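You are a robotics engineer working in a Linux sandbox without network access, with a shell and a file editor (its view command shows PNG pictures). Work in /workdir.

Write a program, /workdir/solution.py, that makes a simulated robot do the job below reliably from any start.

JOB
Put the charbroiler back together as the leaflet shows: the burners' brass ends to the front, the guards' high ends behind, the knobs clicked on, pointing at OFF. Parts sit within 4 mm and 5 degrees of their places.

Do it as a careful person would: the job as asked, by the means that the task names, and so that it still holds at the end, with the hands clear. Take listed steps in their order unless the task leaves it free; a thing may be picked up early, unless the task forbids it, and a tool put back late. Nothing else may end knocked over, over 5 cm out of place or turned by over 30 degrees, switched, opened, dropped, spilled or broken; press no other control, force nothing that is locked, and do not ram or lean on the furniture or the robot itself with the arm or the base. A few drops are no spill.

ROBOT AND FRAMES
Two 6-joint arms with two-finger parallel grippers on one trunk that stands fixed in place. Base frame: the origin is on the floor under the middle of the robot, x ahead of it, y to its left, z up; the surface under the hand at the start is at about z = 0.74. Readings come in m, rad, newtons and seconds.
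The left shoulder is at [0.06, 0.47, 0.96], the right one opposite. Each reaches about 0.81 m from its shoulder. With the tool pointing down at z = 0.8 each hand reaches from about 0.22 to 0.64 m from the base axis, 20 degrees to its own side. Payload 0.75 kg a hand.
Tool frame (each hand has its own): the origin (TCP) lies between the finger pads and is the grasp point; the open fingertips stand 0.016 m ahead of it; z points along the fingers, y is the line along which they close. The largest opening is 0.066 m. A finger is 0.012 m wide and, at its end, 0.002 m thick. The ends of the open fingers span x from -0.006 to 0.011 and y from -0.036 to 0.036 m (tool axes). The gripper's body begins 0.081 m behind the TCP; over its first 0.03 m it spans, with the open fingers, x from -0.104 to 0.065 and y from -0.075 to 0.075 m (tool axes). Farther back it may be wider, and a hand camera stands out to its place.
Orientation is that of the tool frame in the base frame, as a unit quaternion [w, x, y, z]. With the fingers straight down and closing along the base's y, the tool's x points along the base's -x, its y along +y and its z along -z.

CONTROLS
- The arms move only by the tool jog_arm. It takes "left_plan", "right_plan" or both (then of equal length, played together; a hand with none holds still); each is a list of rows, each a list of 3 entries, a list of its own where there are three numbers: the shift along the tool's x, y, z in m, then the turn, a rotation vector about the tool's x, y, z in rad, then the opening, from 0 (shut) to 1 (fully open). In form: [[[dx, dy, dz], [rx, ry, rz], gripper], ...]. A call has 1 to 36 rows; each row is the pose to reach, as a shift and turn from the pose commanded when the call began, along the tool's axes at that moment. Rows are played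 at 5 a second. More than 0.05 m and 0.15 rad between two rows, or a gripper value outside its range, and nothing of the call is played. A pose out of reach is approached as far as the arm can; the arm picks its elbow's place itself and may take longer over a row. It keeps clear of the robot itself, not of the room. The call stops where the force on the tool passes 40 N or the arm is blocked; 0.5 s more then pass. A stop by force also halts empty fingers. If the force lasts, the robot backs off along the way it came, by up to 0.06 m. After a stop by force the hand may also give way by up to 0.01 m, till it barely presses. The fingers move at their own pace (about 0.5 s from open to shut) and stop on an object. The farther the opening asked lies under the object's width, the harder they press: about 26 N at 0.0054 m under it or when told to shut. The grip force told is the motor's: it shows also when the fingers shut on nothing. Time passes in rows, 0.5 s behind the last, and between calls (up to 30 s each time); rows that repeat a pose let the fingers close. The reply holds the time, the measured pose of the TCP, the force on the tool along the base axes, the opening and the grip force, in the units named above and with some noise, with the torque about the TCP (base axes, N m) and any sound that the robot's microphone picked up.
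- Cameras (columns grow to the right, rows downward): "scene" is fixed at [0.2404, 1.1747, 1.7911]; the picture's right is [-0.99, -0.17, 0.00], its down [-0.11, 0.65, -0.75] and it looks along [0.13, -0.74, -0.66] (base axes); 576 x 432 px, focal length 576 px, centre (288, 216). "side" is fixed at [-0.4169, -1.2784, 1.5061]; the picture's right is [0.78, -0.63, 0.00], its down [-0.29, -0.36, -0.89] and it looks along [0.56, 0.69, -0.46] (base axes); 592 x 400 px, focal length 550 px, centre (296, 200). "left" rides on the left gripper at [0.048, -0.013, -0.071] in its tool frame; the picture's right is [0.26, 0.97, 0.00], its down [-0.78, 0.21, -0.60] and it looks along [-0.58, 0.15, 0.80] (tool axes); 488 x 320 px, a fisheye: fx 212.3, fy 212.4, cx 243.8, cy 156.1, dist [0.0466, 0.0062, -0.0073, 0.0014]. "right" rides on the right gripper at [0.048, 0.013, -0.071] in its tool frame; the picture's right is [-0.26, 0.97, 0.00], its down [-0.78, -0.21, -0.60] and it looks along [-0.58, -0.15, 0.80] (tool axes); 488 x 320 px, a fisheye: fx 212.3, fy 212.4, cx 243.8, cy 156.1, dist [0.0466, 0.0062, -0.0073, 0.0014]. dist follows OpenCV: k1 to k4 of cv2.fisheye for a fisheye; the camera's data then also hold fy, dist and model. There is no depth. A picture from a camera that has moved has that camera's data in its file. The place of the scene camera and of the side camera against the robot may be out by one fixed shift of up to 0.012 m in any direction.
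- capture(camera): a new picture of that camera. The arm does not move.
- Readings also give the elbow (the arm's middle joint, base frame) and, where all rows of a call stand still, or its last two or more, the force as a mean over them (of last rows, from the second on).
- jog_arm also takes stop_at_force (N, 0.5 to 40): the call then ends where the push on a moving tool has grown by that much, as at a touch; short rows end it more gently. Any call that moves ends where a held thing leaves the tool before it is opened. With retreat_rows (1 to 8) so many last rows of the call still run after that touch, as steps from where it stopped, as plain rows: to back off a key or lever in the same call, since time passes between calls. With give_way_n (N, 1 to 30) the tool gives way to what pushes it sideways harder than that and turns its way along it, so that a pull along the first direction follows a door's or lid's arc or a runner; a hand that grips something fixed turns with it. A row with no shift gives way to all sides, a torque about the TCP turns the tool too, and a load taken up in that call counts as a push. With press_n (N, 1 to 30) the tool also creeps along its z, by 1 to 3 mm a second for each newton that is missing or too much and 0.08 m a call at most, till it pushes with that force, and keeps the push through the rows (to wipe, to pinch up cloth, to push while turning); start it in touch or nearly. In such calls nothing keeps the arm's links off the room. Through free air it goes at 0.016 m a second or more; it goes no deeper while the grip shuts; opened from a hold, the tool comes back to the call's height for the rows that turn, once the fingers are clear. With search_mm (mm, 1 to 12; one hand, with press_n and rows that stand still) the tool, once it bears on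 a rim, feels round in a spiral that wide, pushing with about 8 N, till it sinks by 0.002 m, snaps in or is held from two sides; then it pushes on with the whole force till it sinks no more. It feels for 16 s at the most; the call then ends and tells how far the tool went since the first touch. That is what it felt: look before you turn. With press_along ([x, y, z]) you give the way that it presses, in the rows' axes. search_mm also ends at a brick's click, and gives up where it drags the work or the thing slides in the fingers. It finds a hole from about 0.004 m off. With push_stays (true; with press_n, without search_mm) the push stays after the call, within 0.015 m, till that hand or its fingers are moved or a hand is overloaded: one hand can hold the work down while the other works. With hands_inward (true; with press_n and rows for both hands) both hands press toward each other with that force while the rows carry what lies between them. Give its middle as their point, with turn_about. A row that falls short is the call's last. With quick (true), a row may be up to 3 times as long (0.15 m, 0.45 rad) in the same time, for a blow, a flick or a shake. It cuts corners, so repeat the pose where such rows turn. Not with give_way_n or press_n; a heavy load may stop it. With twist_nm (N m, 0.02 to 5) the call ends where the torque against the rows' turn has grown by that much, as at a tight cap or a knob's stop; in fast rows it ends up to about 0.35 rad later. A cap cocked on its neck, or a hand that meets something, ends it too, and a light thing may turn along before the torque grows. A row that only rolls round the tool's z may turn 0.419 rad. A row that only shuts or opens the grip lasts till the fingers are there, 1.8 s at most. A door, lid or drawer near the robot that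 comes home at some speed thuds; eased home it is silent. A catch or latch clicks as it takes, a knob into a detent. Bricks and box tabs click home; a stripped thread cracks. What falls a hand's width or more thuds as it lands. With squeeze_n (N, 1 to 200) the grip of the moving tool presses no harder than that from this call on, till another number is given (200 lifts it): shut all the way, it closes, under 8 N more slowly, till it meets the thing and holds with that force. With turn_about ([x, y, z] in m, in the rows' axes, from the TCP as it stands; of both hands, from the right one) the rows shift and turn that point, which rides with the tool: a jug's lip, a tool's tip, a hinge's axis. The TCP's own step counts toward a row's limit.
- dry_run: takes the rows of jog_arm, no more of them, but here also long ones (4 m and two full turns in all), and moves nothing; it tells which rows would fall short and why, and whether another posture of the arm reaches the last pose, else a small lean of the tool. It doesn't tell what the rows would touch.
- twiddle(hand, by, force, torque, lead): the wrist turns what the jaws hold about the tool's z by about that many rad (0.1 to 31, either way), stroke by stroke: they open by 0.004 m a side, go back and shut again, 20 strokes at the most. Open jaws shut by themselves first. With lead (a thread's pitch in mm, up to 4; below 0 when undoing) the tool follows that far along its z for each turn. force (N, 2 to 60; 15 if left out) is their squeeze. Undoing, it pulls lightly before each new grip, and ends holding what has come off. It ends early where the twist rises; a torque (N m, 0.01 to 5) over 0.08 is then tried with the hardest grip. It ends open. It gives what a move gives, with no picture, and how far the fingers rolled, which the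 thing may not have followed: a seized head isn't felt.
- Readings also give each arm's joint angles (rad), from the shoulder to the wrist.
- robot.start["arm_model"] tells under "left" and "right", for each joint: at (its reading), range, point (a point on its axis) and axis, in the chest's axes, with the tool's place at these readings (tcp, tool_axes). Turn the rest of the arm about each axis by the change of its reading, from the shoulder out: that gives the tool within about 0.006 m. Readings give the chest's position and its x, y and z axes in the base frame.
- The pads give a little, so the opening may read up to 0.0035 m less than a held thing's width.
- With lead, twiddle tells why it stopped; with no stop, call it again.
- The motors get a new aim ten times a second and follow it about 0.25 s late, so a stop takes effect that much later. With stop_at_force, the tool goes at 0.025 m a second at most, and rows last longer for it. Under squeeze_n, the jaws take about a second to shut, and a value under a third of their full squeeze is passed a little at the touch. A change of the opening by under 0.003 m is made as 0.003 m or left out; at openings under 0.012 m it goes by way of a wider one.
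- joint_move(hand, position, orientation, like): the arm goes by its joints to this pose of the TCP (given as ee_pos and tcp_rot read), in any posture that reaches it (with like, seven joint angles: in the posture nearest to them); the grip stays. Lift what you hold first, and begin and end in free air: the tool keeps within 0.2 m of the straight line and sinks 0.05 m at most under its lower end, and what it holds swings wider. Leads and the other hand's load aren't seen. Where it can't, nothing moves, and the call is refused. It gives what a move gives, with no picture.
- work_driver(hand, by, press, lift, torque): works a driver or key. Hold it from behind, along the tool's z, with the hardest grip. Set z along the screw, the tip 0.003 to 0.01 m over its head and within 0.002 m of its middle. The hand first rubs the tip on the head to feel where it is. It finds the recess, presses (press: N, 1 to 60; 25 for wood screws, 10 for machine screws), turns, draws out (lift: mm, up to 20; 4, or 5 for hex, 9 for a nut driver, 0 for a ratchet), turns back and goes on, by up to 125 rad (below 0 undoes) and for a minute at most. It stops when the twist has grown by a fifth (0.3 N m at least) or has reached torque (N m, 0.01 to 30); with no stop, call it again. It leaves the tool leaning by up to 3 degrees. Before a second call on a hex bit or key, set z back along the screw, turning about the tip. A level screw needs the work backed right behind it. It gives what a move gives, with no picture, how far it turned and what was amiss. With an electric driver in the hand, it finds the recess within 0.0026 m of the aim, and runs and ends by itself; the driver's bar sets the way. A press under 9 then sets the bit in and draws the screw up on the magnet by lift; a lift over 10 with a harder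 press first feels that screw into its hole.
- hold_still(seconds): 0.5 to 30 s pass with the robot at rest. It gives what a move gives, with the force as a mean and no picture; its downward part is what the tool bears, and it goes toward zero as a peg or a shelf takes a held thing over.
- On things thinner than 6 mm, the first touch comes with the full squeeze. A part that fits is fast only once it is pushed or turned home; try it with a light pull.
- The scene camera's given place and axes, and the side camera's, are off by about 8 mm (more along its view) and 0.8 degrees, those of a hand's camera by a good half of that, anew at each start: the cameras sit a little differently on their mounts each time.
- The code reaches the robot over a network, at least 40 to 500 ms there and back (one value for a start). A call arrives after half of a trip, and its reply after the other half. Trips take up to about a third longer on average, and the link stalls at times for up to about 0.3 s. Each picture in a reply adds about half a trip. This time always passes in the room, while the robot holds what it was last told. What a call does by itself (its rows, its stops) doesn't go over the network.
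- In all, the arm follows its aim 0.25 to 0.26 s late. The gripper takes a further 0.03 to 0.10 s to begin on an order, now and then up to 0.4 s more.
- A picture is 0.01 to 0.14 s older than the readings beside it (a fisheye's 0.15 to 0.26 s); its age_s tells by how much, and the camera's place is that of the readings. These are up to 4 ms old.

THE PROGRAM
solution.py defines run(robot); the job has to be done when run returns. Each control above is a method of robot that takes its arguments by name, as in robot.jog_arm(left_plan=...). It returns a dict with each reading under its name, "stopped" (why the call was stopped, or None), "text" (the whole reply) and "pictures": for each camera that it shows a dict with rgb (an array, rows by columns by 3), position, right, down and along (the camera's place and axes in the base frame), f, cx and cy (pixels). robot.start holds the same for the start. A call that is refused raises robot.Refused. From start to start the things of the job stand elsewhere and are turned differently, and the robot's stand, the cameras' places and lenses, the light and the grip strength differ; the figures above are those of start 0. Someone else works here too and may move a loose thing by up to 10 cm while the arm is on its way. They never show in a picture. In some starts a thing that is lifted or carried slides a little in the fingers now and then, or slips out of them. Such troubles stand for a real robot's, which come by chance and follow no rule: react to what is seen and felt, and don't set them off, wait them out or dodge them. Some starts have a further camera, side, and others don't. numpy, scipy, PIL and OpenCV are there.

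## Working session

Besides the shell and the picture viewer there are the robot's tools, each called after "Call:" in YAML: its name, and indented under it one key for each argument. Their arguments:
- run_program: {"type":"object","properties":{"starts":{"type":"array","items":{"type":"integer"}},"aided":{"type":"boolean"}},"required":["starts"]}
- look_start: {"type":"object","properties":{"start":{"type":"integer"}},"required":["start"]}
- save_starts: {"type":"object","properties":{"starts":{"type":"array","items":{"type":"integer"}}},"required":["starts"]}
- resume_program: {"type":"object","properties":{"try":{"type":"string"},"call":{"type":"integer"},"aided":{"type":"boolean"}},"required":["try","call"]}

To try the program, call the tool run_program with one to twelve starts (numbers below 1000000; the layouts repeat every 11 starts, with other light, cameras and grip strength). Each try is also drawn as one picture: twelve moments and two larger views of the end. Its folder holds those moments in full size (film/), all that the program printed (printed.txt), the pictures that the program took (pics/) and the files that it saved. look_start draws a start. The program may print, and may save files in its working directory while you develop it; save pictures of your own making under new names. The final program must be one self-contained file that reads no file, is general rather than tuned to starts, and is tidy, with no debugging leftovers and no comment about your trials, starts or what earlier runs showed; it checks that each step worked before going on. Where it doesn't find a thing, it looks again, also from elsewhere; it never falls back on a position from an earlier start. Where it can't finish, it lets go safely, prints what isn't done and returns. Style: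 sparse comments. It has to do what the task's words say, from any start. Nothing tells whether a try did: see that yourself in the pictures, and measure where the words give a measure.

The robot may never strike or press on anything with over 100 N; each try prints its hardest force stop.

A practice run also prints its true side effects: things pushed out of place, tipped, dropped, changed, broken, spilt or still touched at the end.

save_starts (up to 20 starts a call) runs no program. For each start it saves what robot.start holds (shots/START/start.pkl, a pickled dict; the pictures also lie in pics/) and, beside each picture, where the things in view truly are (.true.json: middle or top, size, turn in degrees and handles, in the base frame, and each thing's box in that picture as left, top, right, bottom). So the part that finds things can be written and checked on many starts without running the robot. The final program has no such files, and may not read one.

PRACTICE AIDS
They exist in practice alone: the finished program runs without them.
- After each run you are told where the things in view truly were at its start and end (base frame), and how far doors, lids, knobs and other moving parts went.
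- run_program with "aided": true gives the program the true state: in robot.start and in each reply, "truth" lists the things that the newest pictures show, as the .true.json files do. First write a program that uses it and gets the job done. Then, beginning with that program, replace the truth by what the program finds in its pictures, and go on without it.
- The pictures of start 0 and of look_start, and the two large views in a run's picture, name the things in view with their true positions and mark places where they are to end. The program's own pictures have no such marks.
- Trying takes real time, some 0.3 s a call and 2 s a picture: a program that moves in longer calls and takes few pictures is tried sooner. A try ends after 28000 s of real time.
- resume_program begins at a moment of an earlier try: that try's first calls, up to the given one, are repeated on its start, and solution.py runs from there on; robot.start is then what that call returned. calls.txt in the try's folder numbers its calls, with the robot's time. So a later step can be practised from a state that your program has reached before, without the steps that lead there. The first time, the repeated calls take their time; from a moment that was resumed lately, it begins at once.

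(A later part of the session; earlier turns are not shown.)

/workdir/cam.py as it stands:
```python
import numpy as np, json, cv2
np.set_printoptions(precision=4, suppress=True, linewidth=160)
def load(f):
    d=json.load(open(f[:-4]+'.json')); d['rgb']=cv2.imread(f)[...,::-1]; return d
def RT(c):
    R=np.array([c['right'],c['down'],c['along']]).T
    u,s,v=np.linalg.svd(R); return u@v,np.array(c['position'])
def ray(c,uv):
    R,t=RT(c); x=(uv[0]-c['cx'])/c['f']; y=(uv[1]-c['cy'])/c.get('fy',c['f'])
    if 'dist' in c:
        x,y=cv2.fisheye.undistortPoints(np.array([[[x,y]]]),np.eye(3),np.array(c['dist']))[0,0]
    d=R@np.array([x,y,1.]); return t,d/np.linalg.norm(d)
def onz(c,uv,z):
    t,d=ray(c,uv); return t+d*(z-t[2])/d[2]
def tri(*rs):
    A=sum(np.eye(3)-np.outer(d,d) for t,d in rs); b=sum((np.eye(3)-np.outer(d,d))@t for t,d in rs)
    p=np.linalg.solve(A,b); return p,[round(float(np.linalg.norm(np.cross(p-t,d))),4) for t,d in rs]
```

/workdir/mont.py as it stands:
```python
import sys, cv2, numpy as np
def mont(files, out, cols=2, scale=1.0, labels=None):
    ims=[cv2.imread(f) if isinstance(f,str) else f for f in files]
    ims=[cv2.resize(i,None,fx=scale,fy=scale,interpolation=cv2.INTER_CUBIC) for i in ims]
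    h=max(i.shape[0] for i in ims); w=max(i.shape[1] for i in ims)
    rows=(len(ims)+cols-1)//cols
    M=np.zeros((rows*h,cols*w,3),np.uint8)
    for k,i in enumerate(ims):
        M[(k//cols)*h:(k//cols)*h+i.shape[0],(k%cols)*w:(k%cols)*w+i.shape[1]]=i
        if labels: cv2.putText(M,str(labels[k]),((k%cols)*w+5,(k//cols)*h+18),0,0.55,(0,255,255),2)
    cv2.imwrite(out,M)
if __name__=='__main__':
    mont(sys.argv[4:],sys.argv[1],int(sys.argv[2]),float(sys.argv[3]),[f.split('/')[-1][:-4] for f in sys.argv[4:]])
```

View /workdir/view/b0.png

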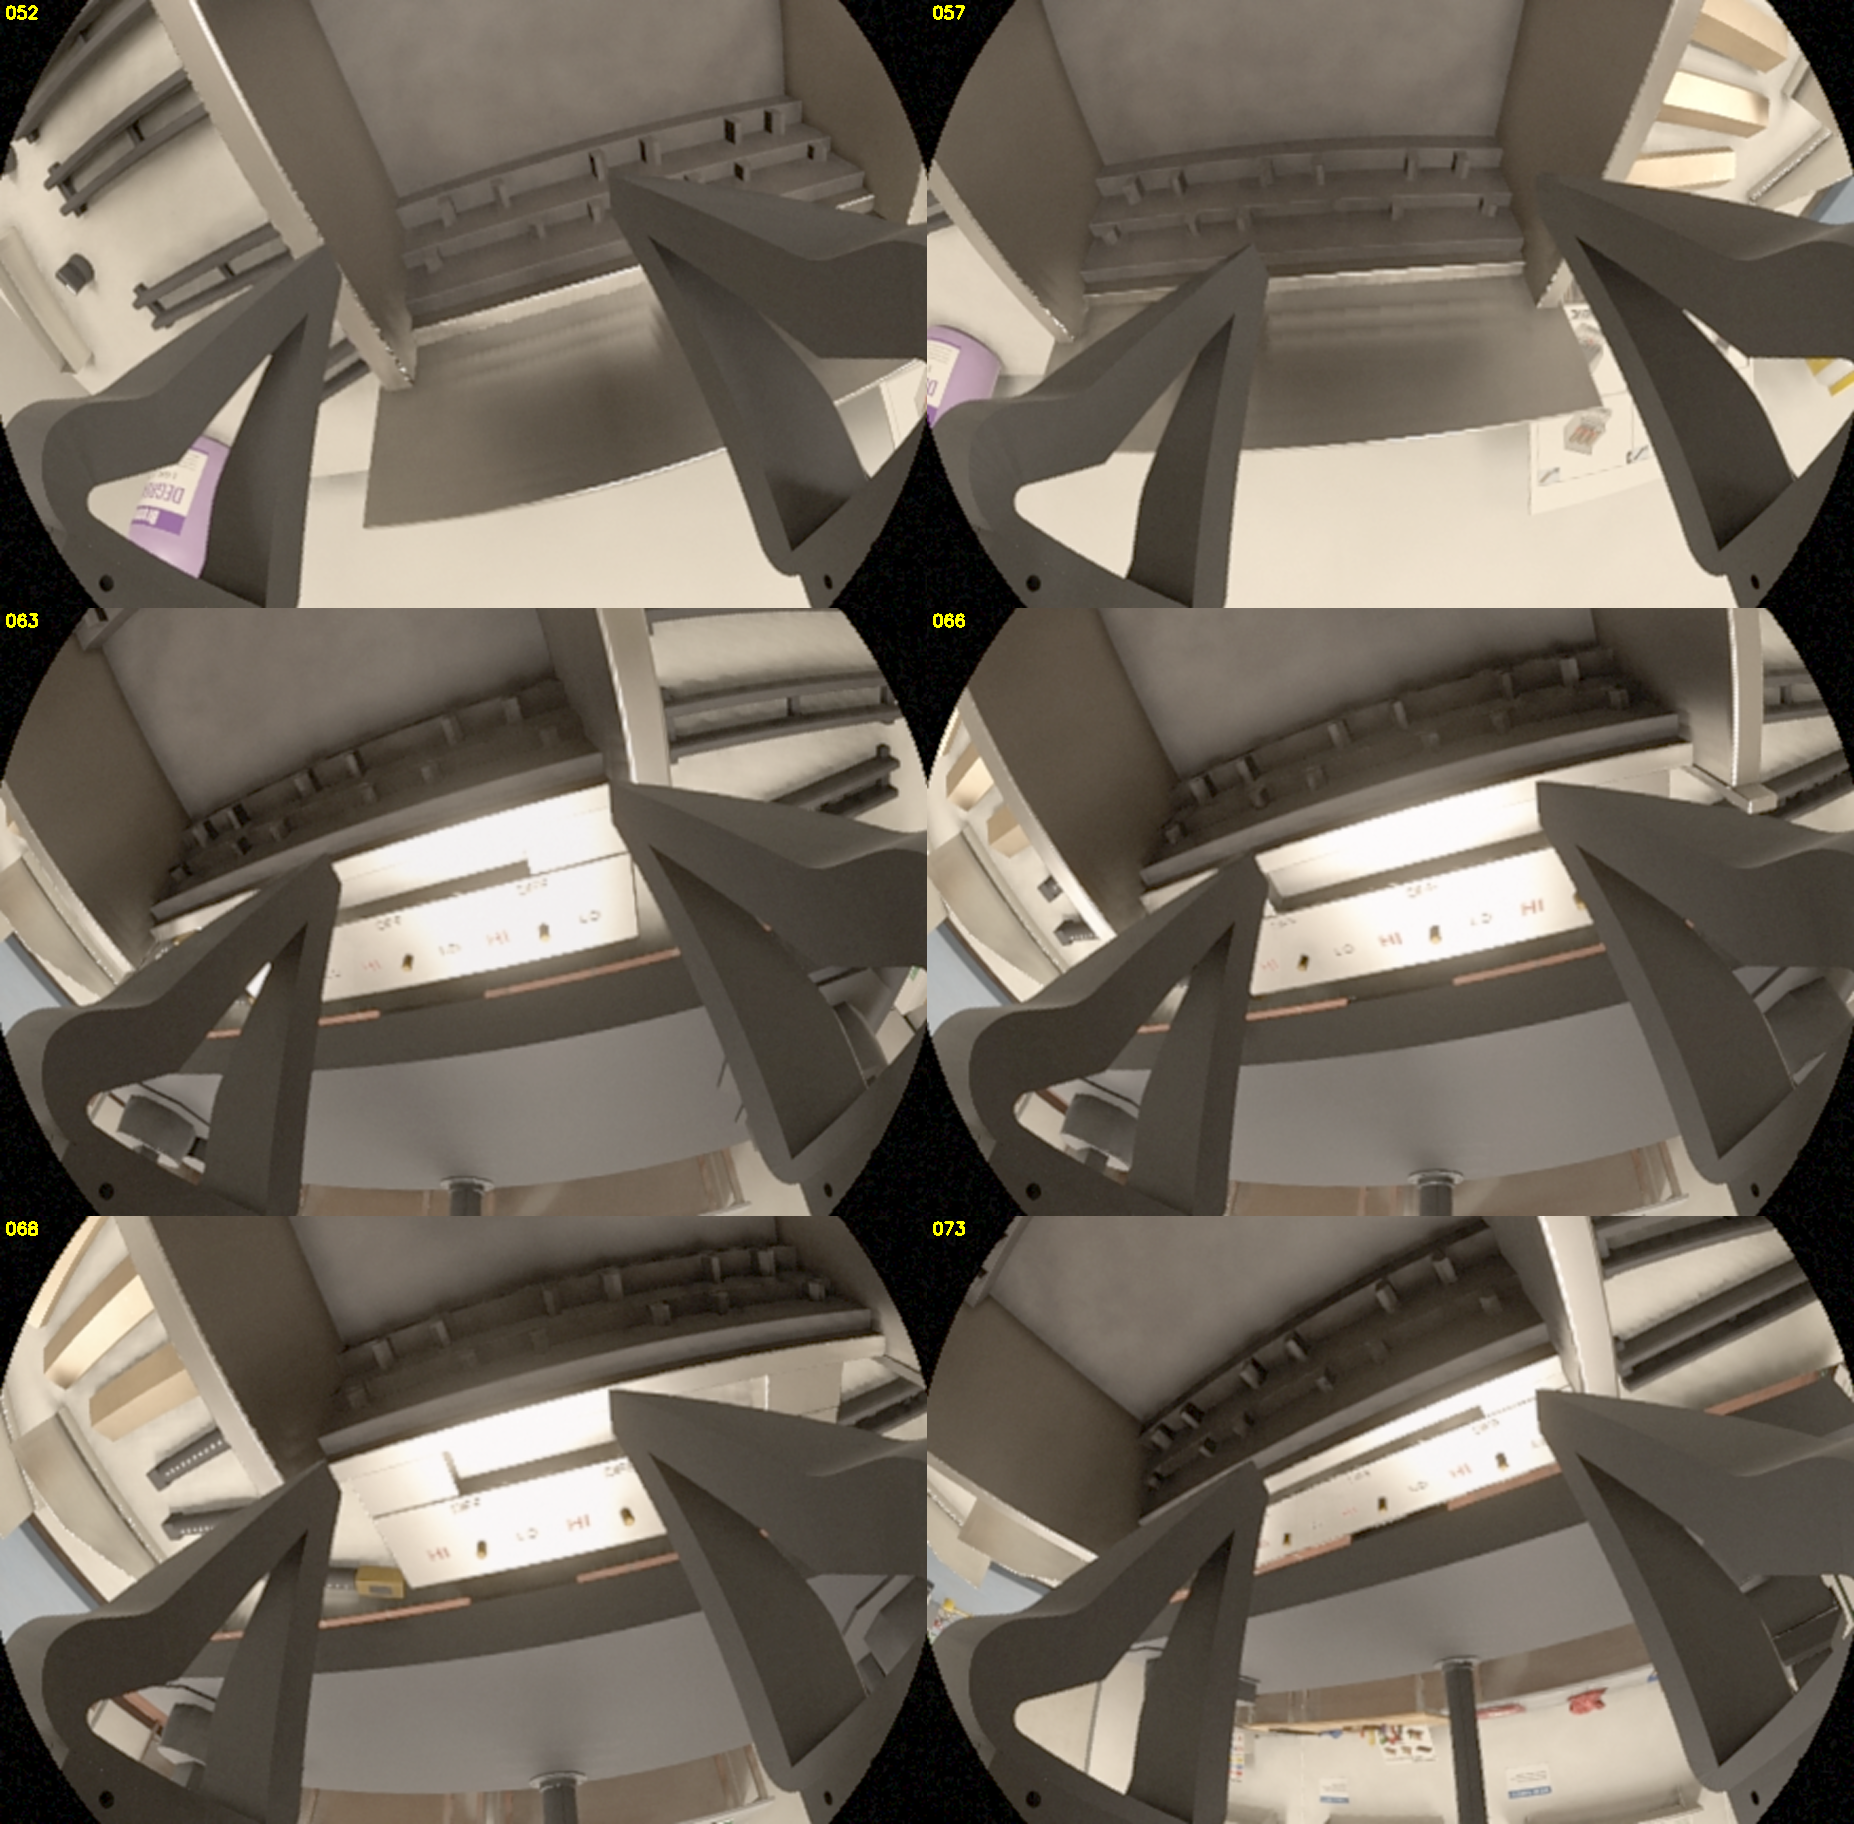

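View /workdir/view/b1.png

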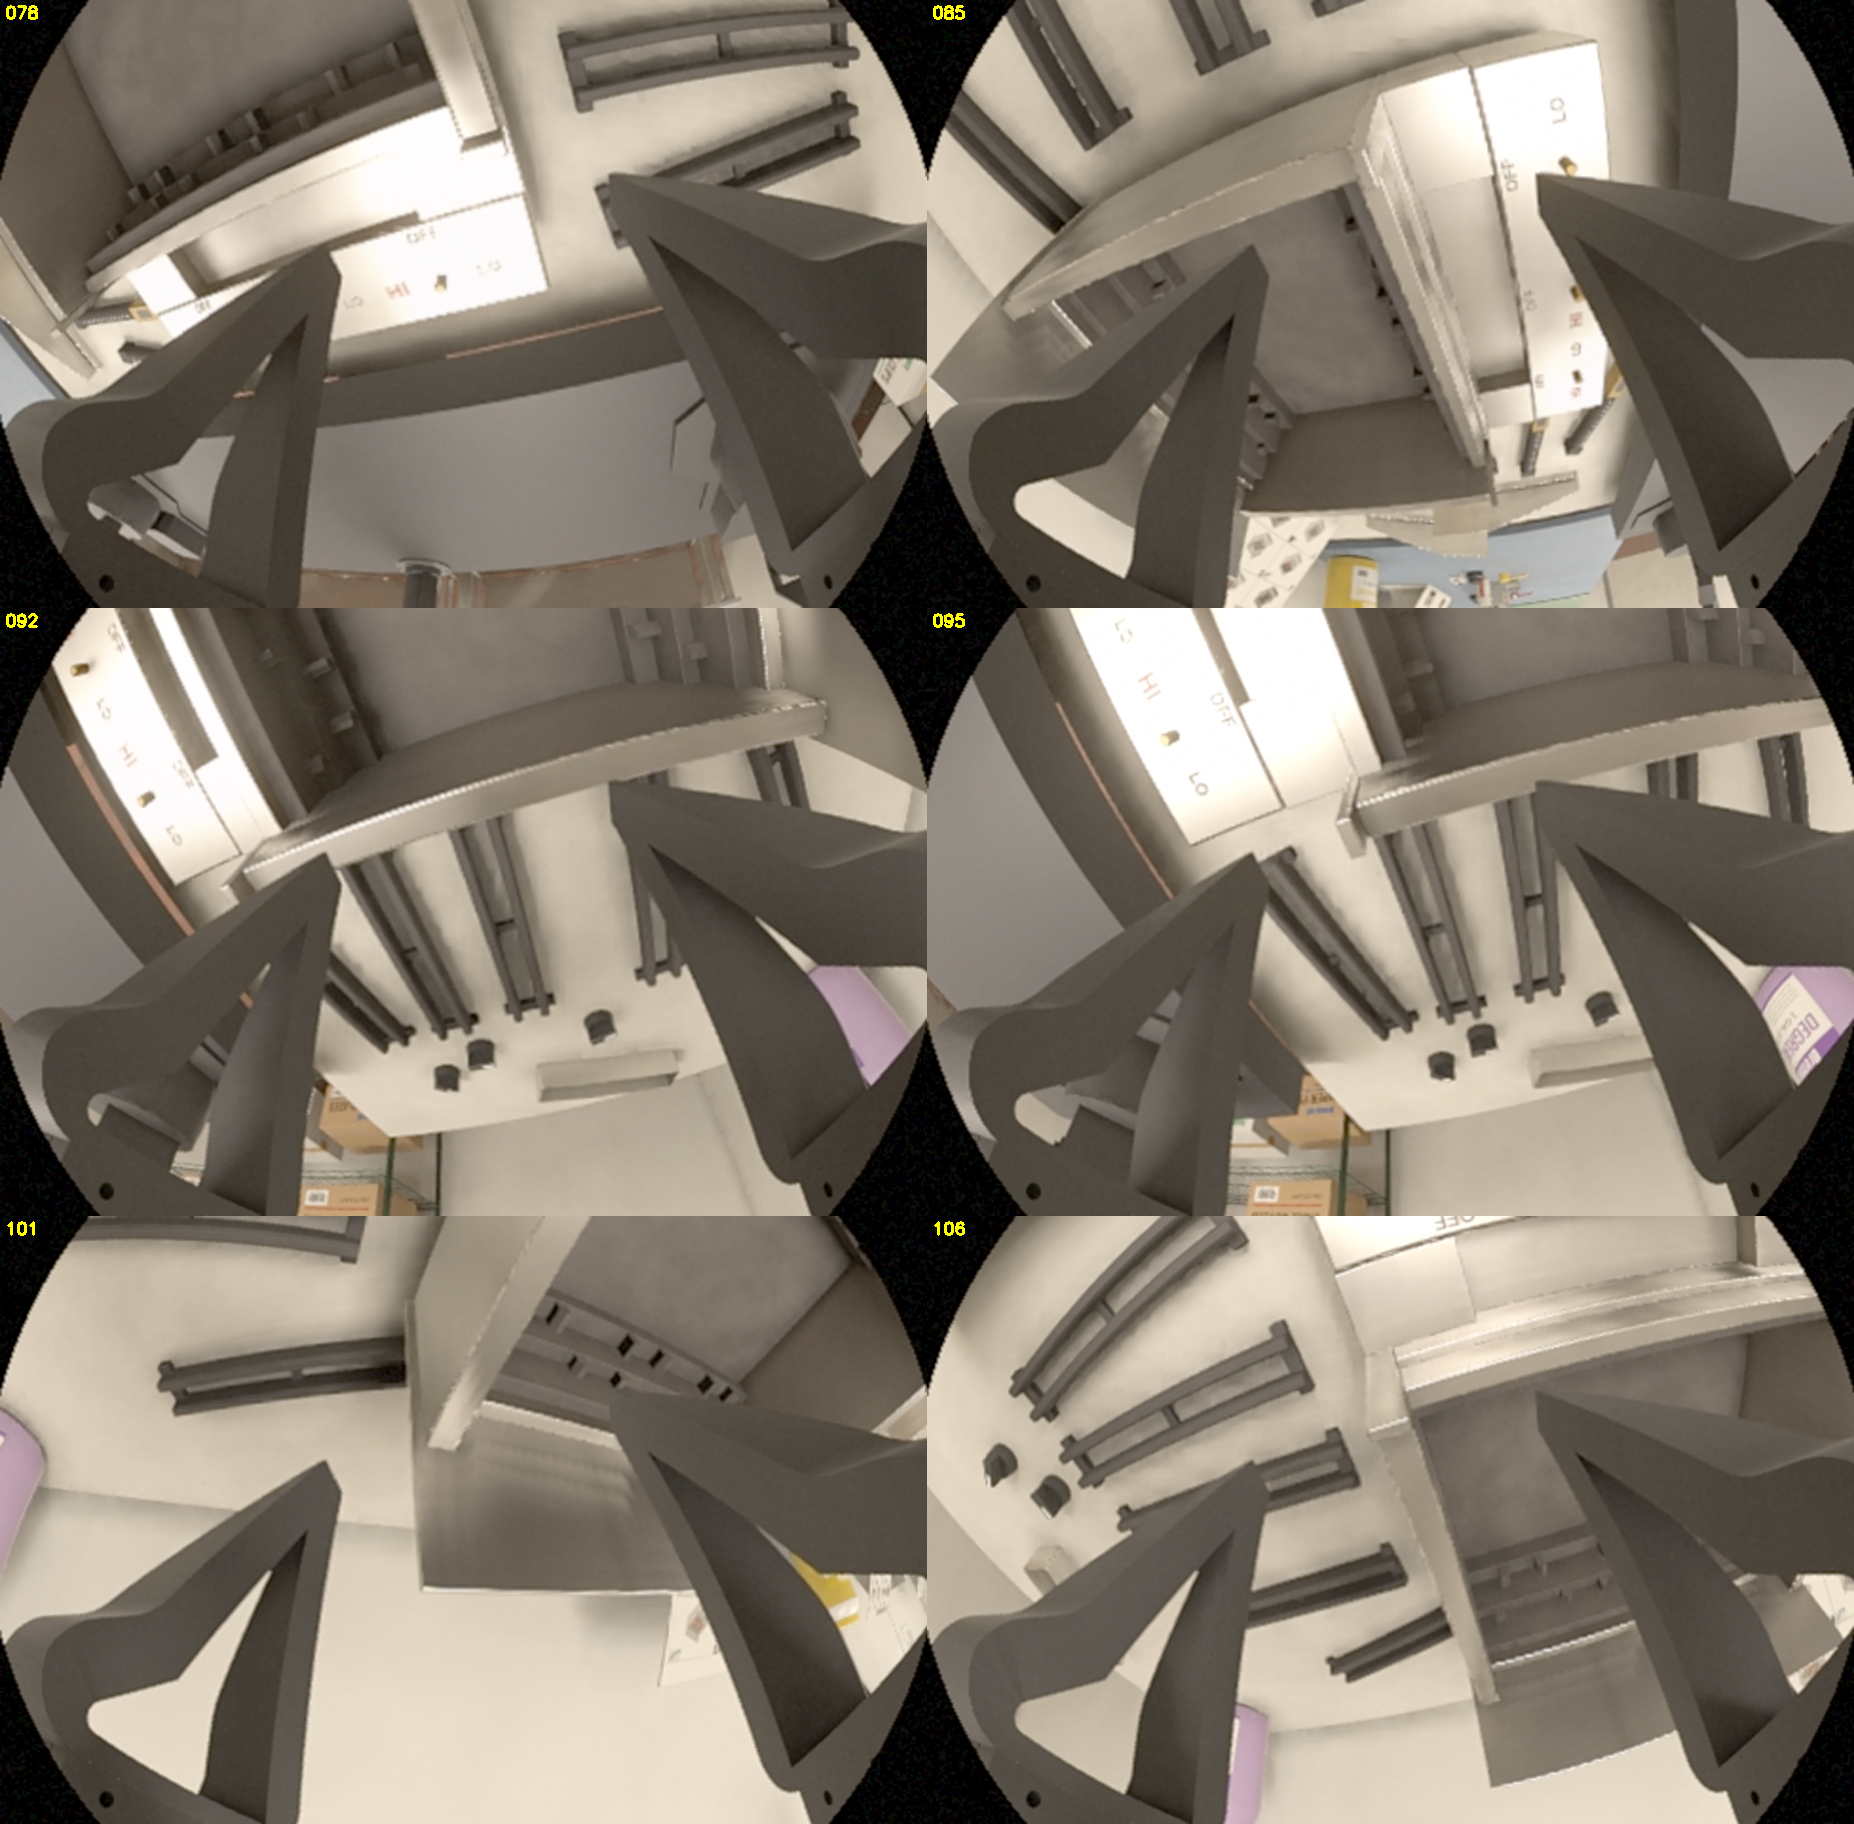

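View /workdir/view/b2.png

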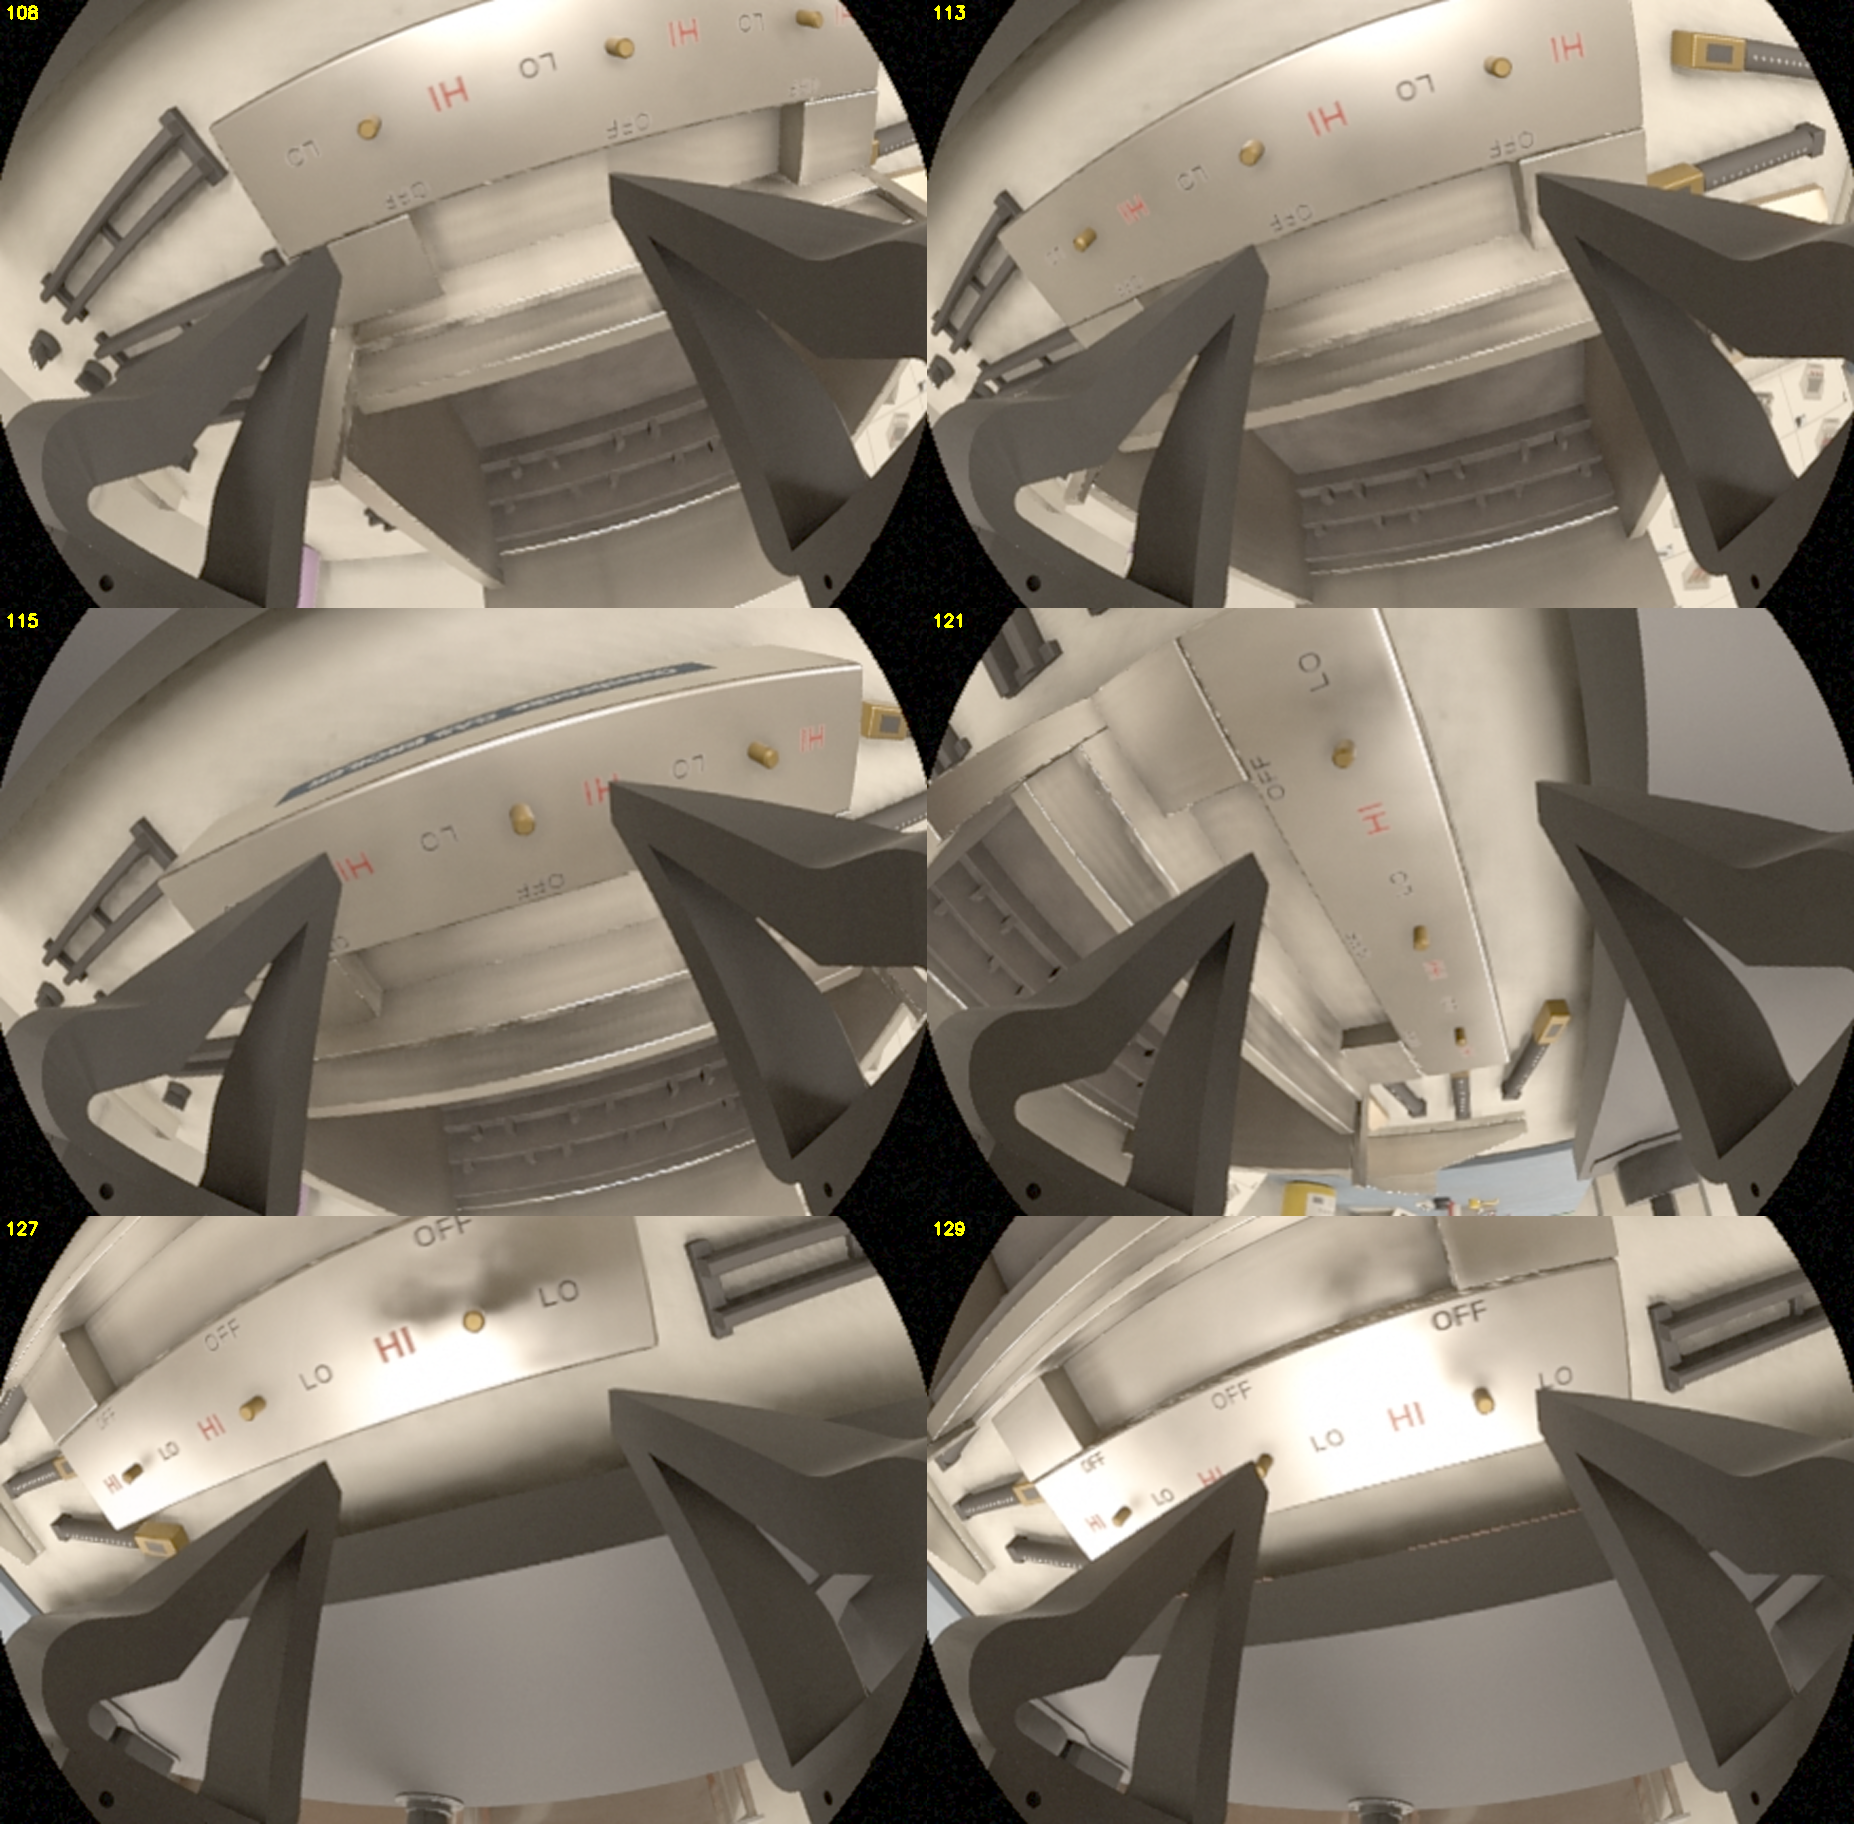

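View /workdir/view/b3.png

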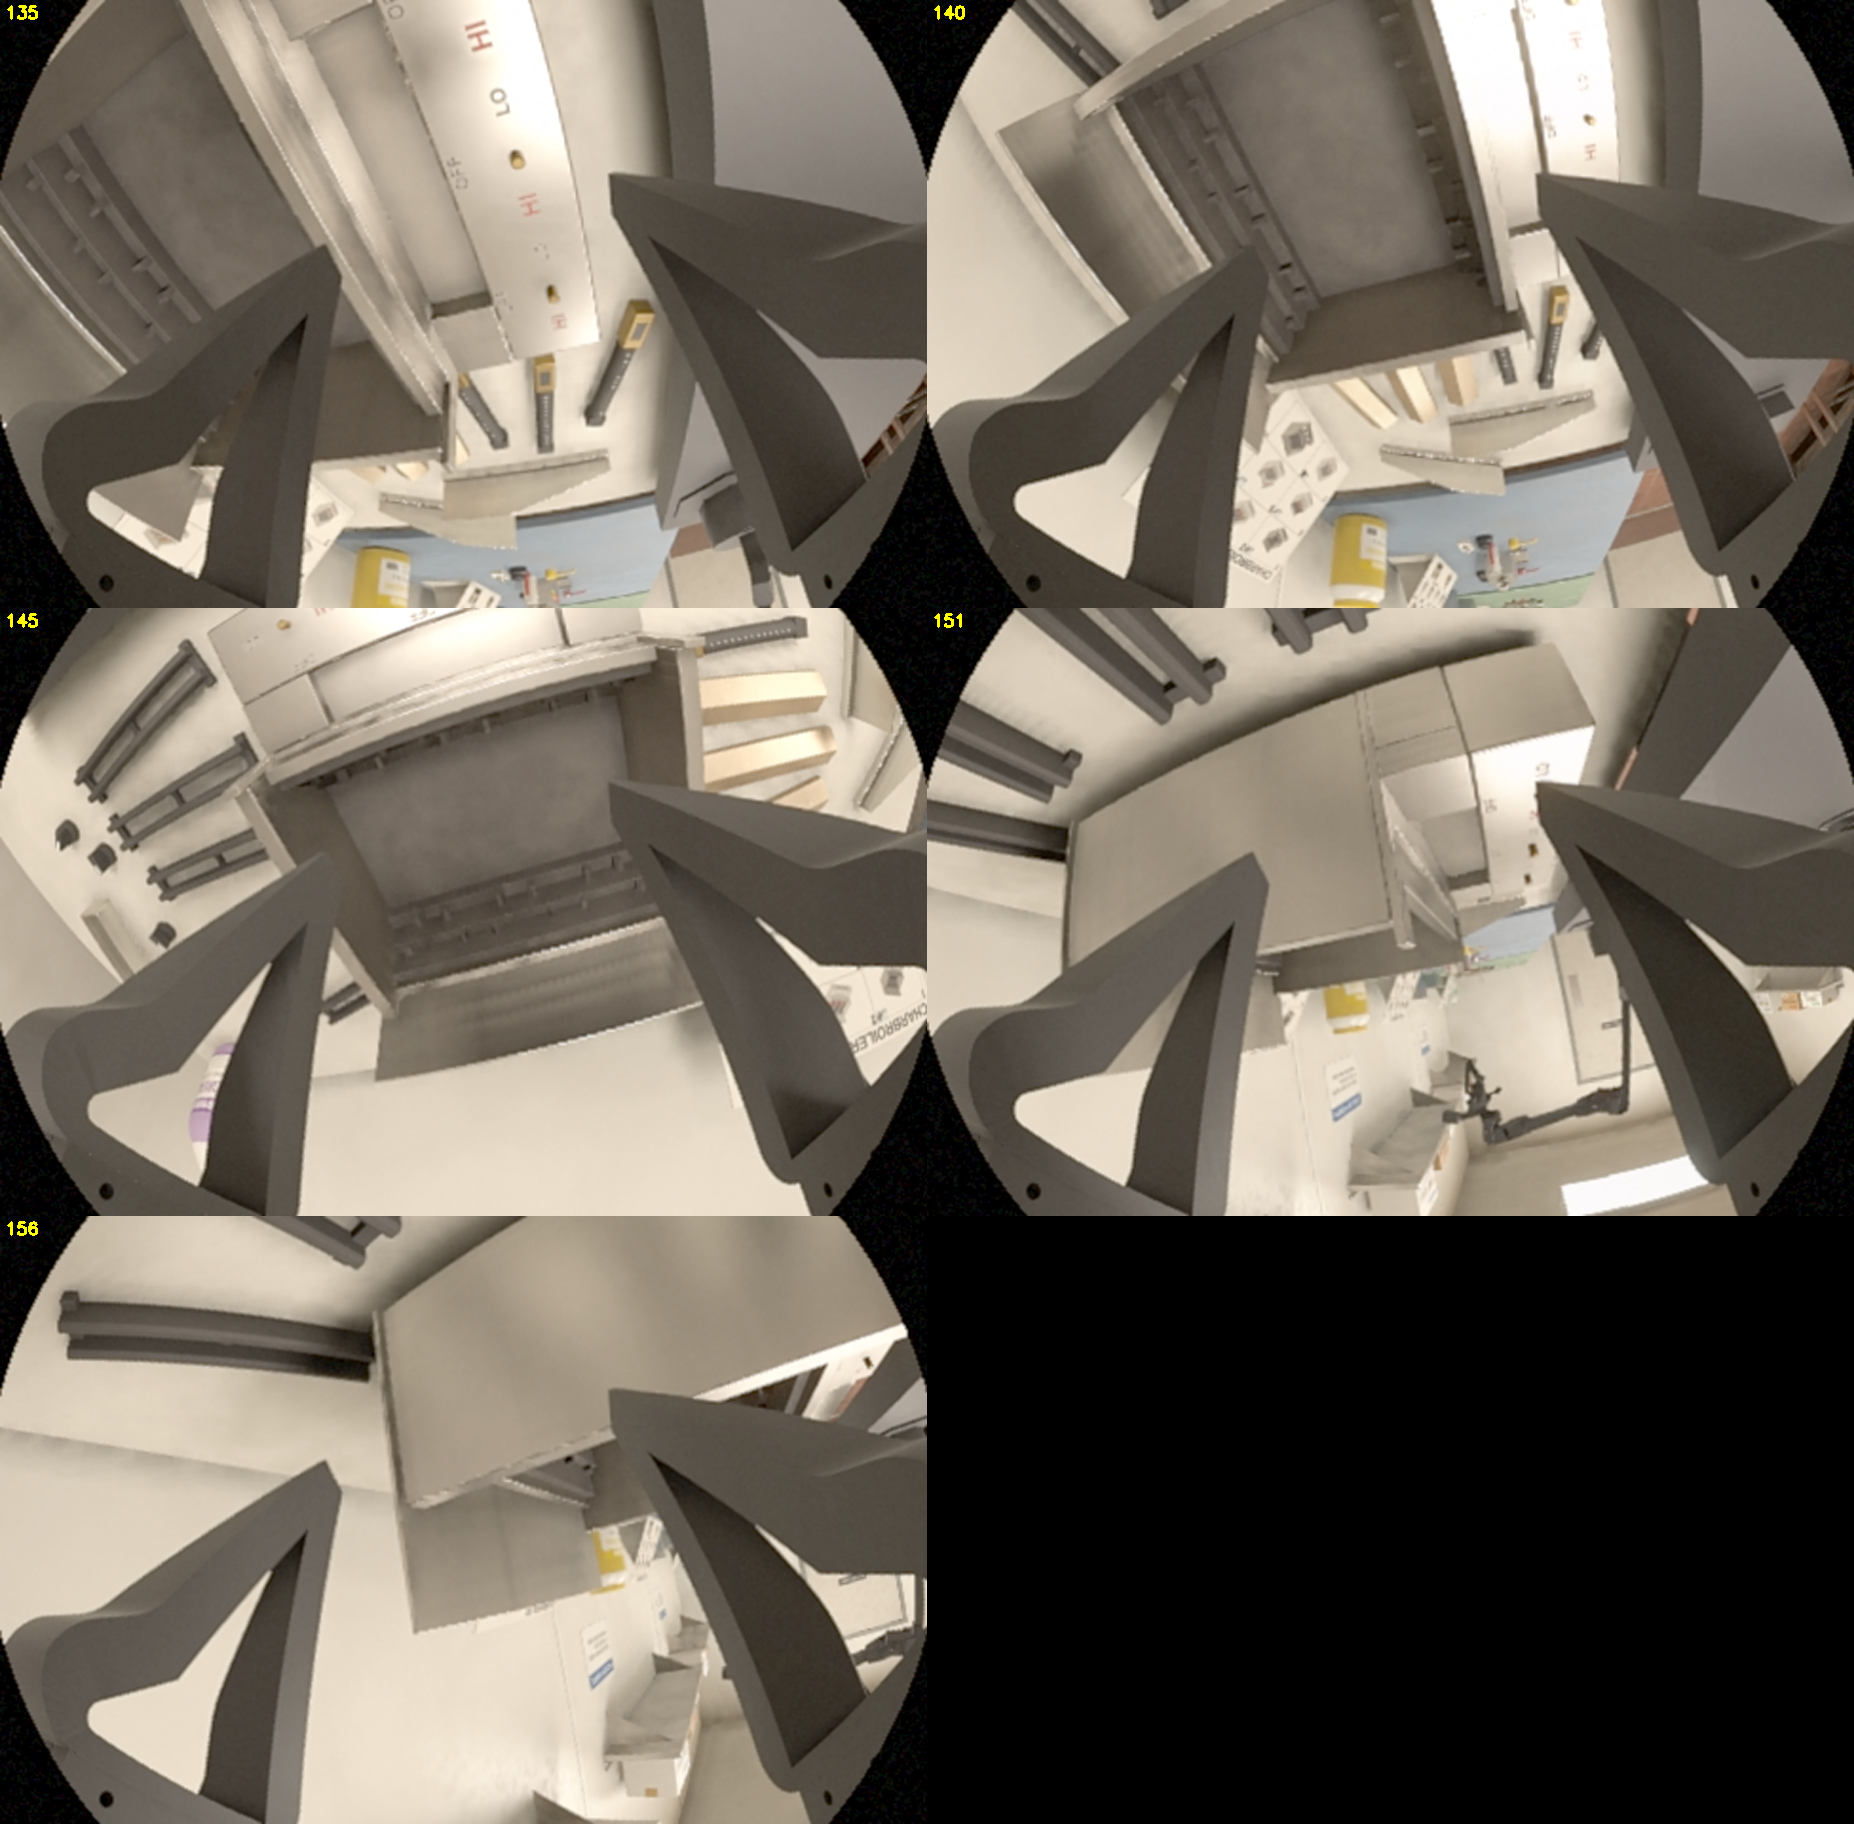

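```bash
cd /workdir
python3 - <<'E'
import pickle
st,log=pickle.load(open('runs/004_start0/log.pkl','rb'))
for e in log[26:36]:
    if e[0]=='go': print(e[2],e[4]['left_ee_pos'],e[4]['left_joint angles'],e[4]['left_elbow'],e[4]['left_wrist_force'])
print(log[30][4]['text'])
E
```

```text
[0.7267 0.411  0.8535] [0.7232, 0.4095, 0.8413] [0.063, 0.822, 0.0, 1.223, -2.854, -0.34, 2.808] [0.3199, 0.454, 1.121] [-9.3, 0.1, -0.8]
[0.7567 0.411  0.8335] [0.7537, 0.4073, 0.8309] [0.063, 0.949, 0.0, 1.011, -2.902, -0.41, 2.854] [0.3379, 0.452, 1.086] [-15.4, -0.1, 2.1]
[0.7267 0.411  0.8535] [0.7228, 0.41, 0.8246] [0.063, 0.855, 0.0, 1.203, -2.871, -0.351, 2.822] [0.325, 0.4531, 1.112] [12.6, -1.0, -4.4]
[0.7133 0.2725 0.8535] [0.7146, 0.3534, 0.8265] [0.164, 0.848, 0.0, 1.206, -3.03, -0.346, 3.058] [0.321, 0.4271, 1.114] [-1.8, 2.9, -4.8]
[0.7433 0.2725 0.8335] [0.749, 0.3492, 0.8325] [0.161, 0.958, 0.0, 0.988, -3.035, -0.417, 3.054] [0.336, 0.4252, 1.0839] [-16.3, 2.5, 2.4]
[0.7133 0.2725 0.8535] [0.717, 0.3539, 0.8259] [0.164, 0.857, 0.0, 1.194, -3.03, -0.347, 3.049] [0.3219, 0.4271, 1.111] [14.6, 0.9, -5.8]
[0.6931 0.1352 0.8475] [0.7152, 0.3437, 0.8264] [0.18, 0.853, 0.0, 1.211, -3.028, -0.318, 3.063] [0.3209, 0.4231, 1.113] [12.4, 2.5, -5.2]
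[0.7231 0.1352 0.8275] [0.7426, 0.3394, 0.8287] [0.178, 0.941, 0.0, 1.044, -3.032, -0.363, 3.058] [0.3329, 0.421, 1.089] [-15.0, 4.7, 2.4]
time_s: 43.0
left_ee_pos: [0.7146, 0.3534, 0.8265]
left_tcp_rot: [0.36, 0.074, 0.929, -0.051]
left_wrist_force: [-1.8, 2.9, -4.8]
left_moment: [-0.67, 0.14, 0.38]
left_gripper_width: 0.066
left_gripper_force: 0.0
left_joint angles: [0.164, 0.848, 0.0, 1.206, -3.03, -0.346, 3.058]
left_elbow: [0.321, 0.4271, 1.114]
left hand out of reach, approached as far as the arm can: row 2 (row 2: joint 4, 6 at its end (1 is at the shoulder); short by 0.014 m and 0.017 rad)
right_ee_pos: [0.3473, -0.2326, 1.0788]
right_tcp_rot: [-0.003, -0.001, 1.0, -0.003]
right_wrist_force: [-0.5, 0.4, 0.2]
right_moment: [-0.03, 0.03, 0.0]
right_gripper_width: 0.066
right_gripper_force: 0.0
right_joint angles: [0.691, 0.054, 0.0, 1.442, 0.0, 1.656, 0.688]
right_elbow: [0.1179, -0.4218, 1.256]
left joints allow a turn about the tool's z of: [6.109, 0.0]
chest position: [-0.0001, 0.0, 0.96]
chest axes: [[1.0, 0.0, 0.0], [0.0, 1.0, 0.0], [0.0, 0.0, 1.0]]
```

```bash
cd /workdir; cat > zoom.py <<'E'
import cv2,numpy as np
from mont import mont
def z(f,x0,y0,x1,y1,s=5,lo=None,hi=None,grid=True):
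    im=cv2.imread(f)[y0:y1,x0:x1].astype(float)
    l,h=np.percentile(im,[0.5,97]); l=l if lo is None else lo; h=h if hi is None else hi
    im=(np.clip((im-l)/(h-l),0,1)**0.8*255).astype(np.uint8)
    im=cv2.resize(im,None,fx=s,fy=s,interpolation=cv2.INTER_CUBIC)
    if grid:
        for x in range((x0//20+1)*20,x1,20): cv2.putText(im,str(x),(int((x-x0+.5)*s)-12,22),0,.4,(0,255,0),1); cv2.line(im,(int((x-x0+.5)*s),0),(int((x-x0+.5)*s),8),(0,255,0))
        for y in range((y0//20+1)*20,y1,20): cv2.putText(im,str(y),(10,int((y-y0+.5)*s)+4),0,.4,(0,255,0),1); cv2.line(im,(0,int((y-y0+.5)*s)),(8,int((y-y0+.5)*s)),(0,255,0))
    return im
E
python3 - <<'E'
from zoom import *
P='runs/004_start0/pics/%03d_right.png'
mont([z(P%57,70,50,350,190,5,15,80),z(P%66,100,10,460,160,3.9,10,70)],'view/a.png',1)
E
```

```text
(no output)
```

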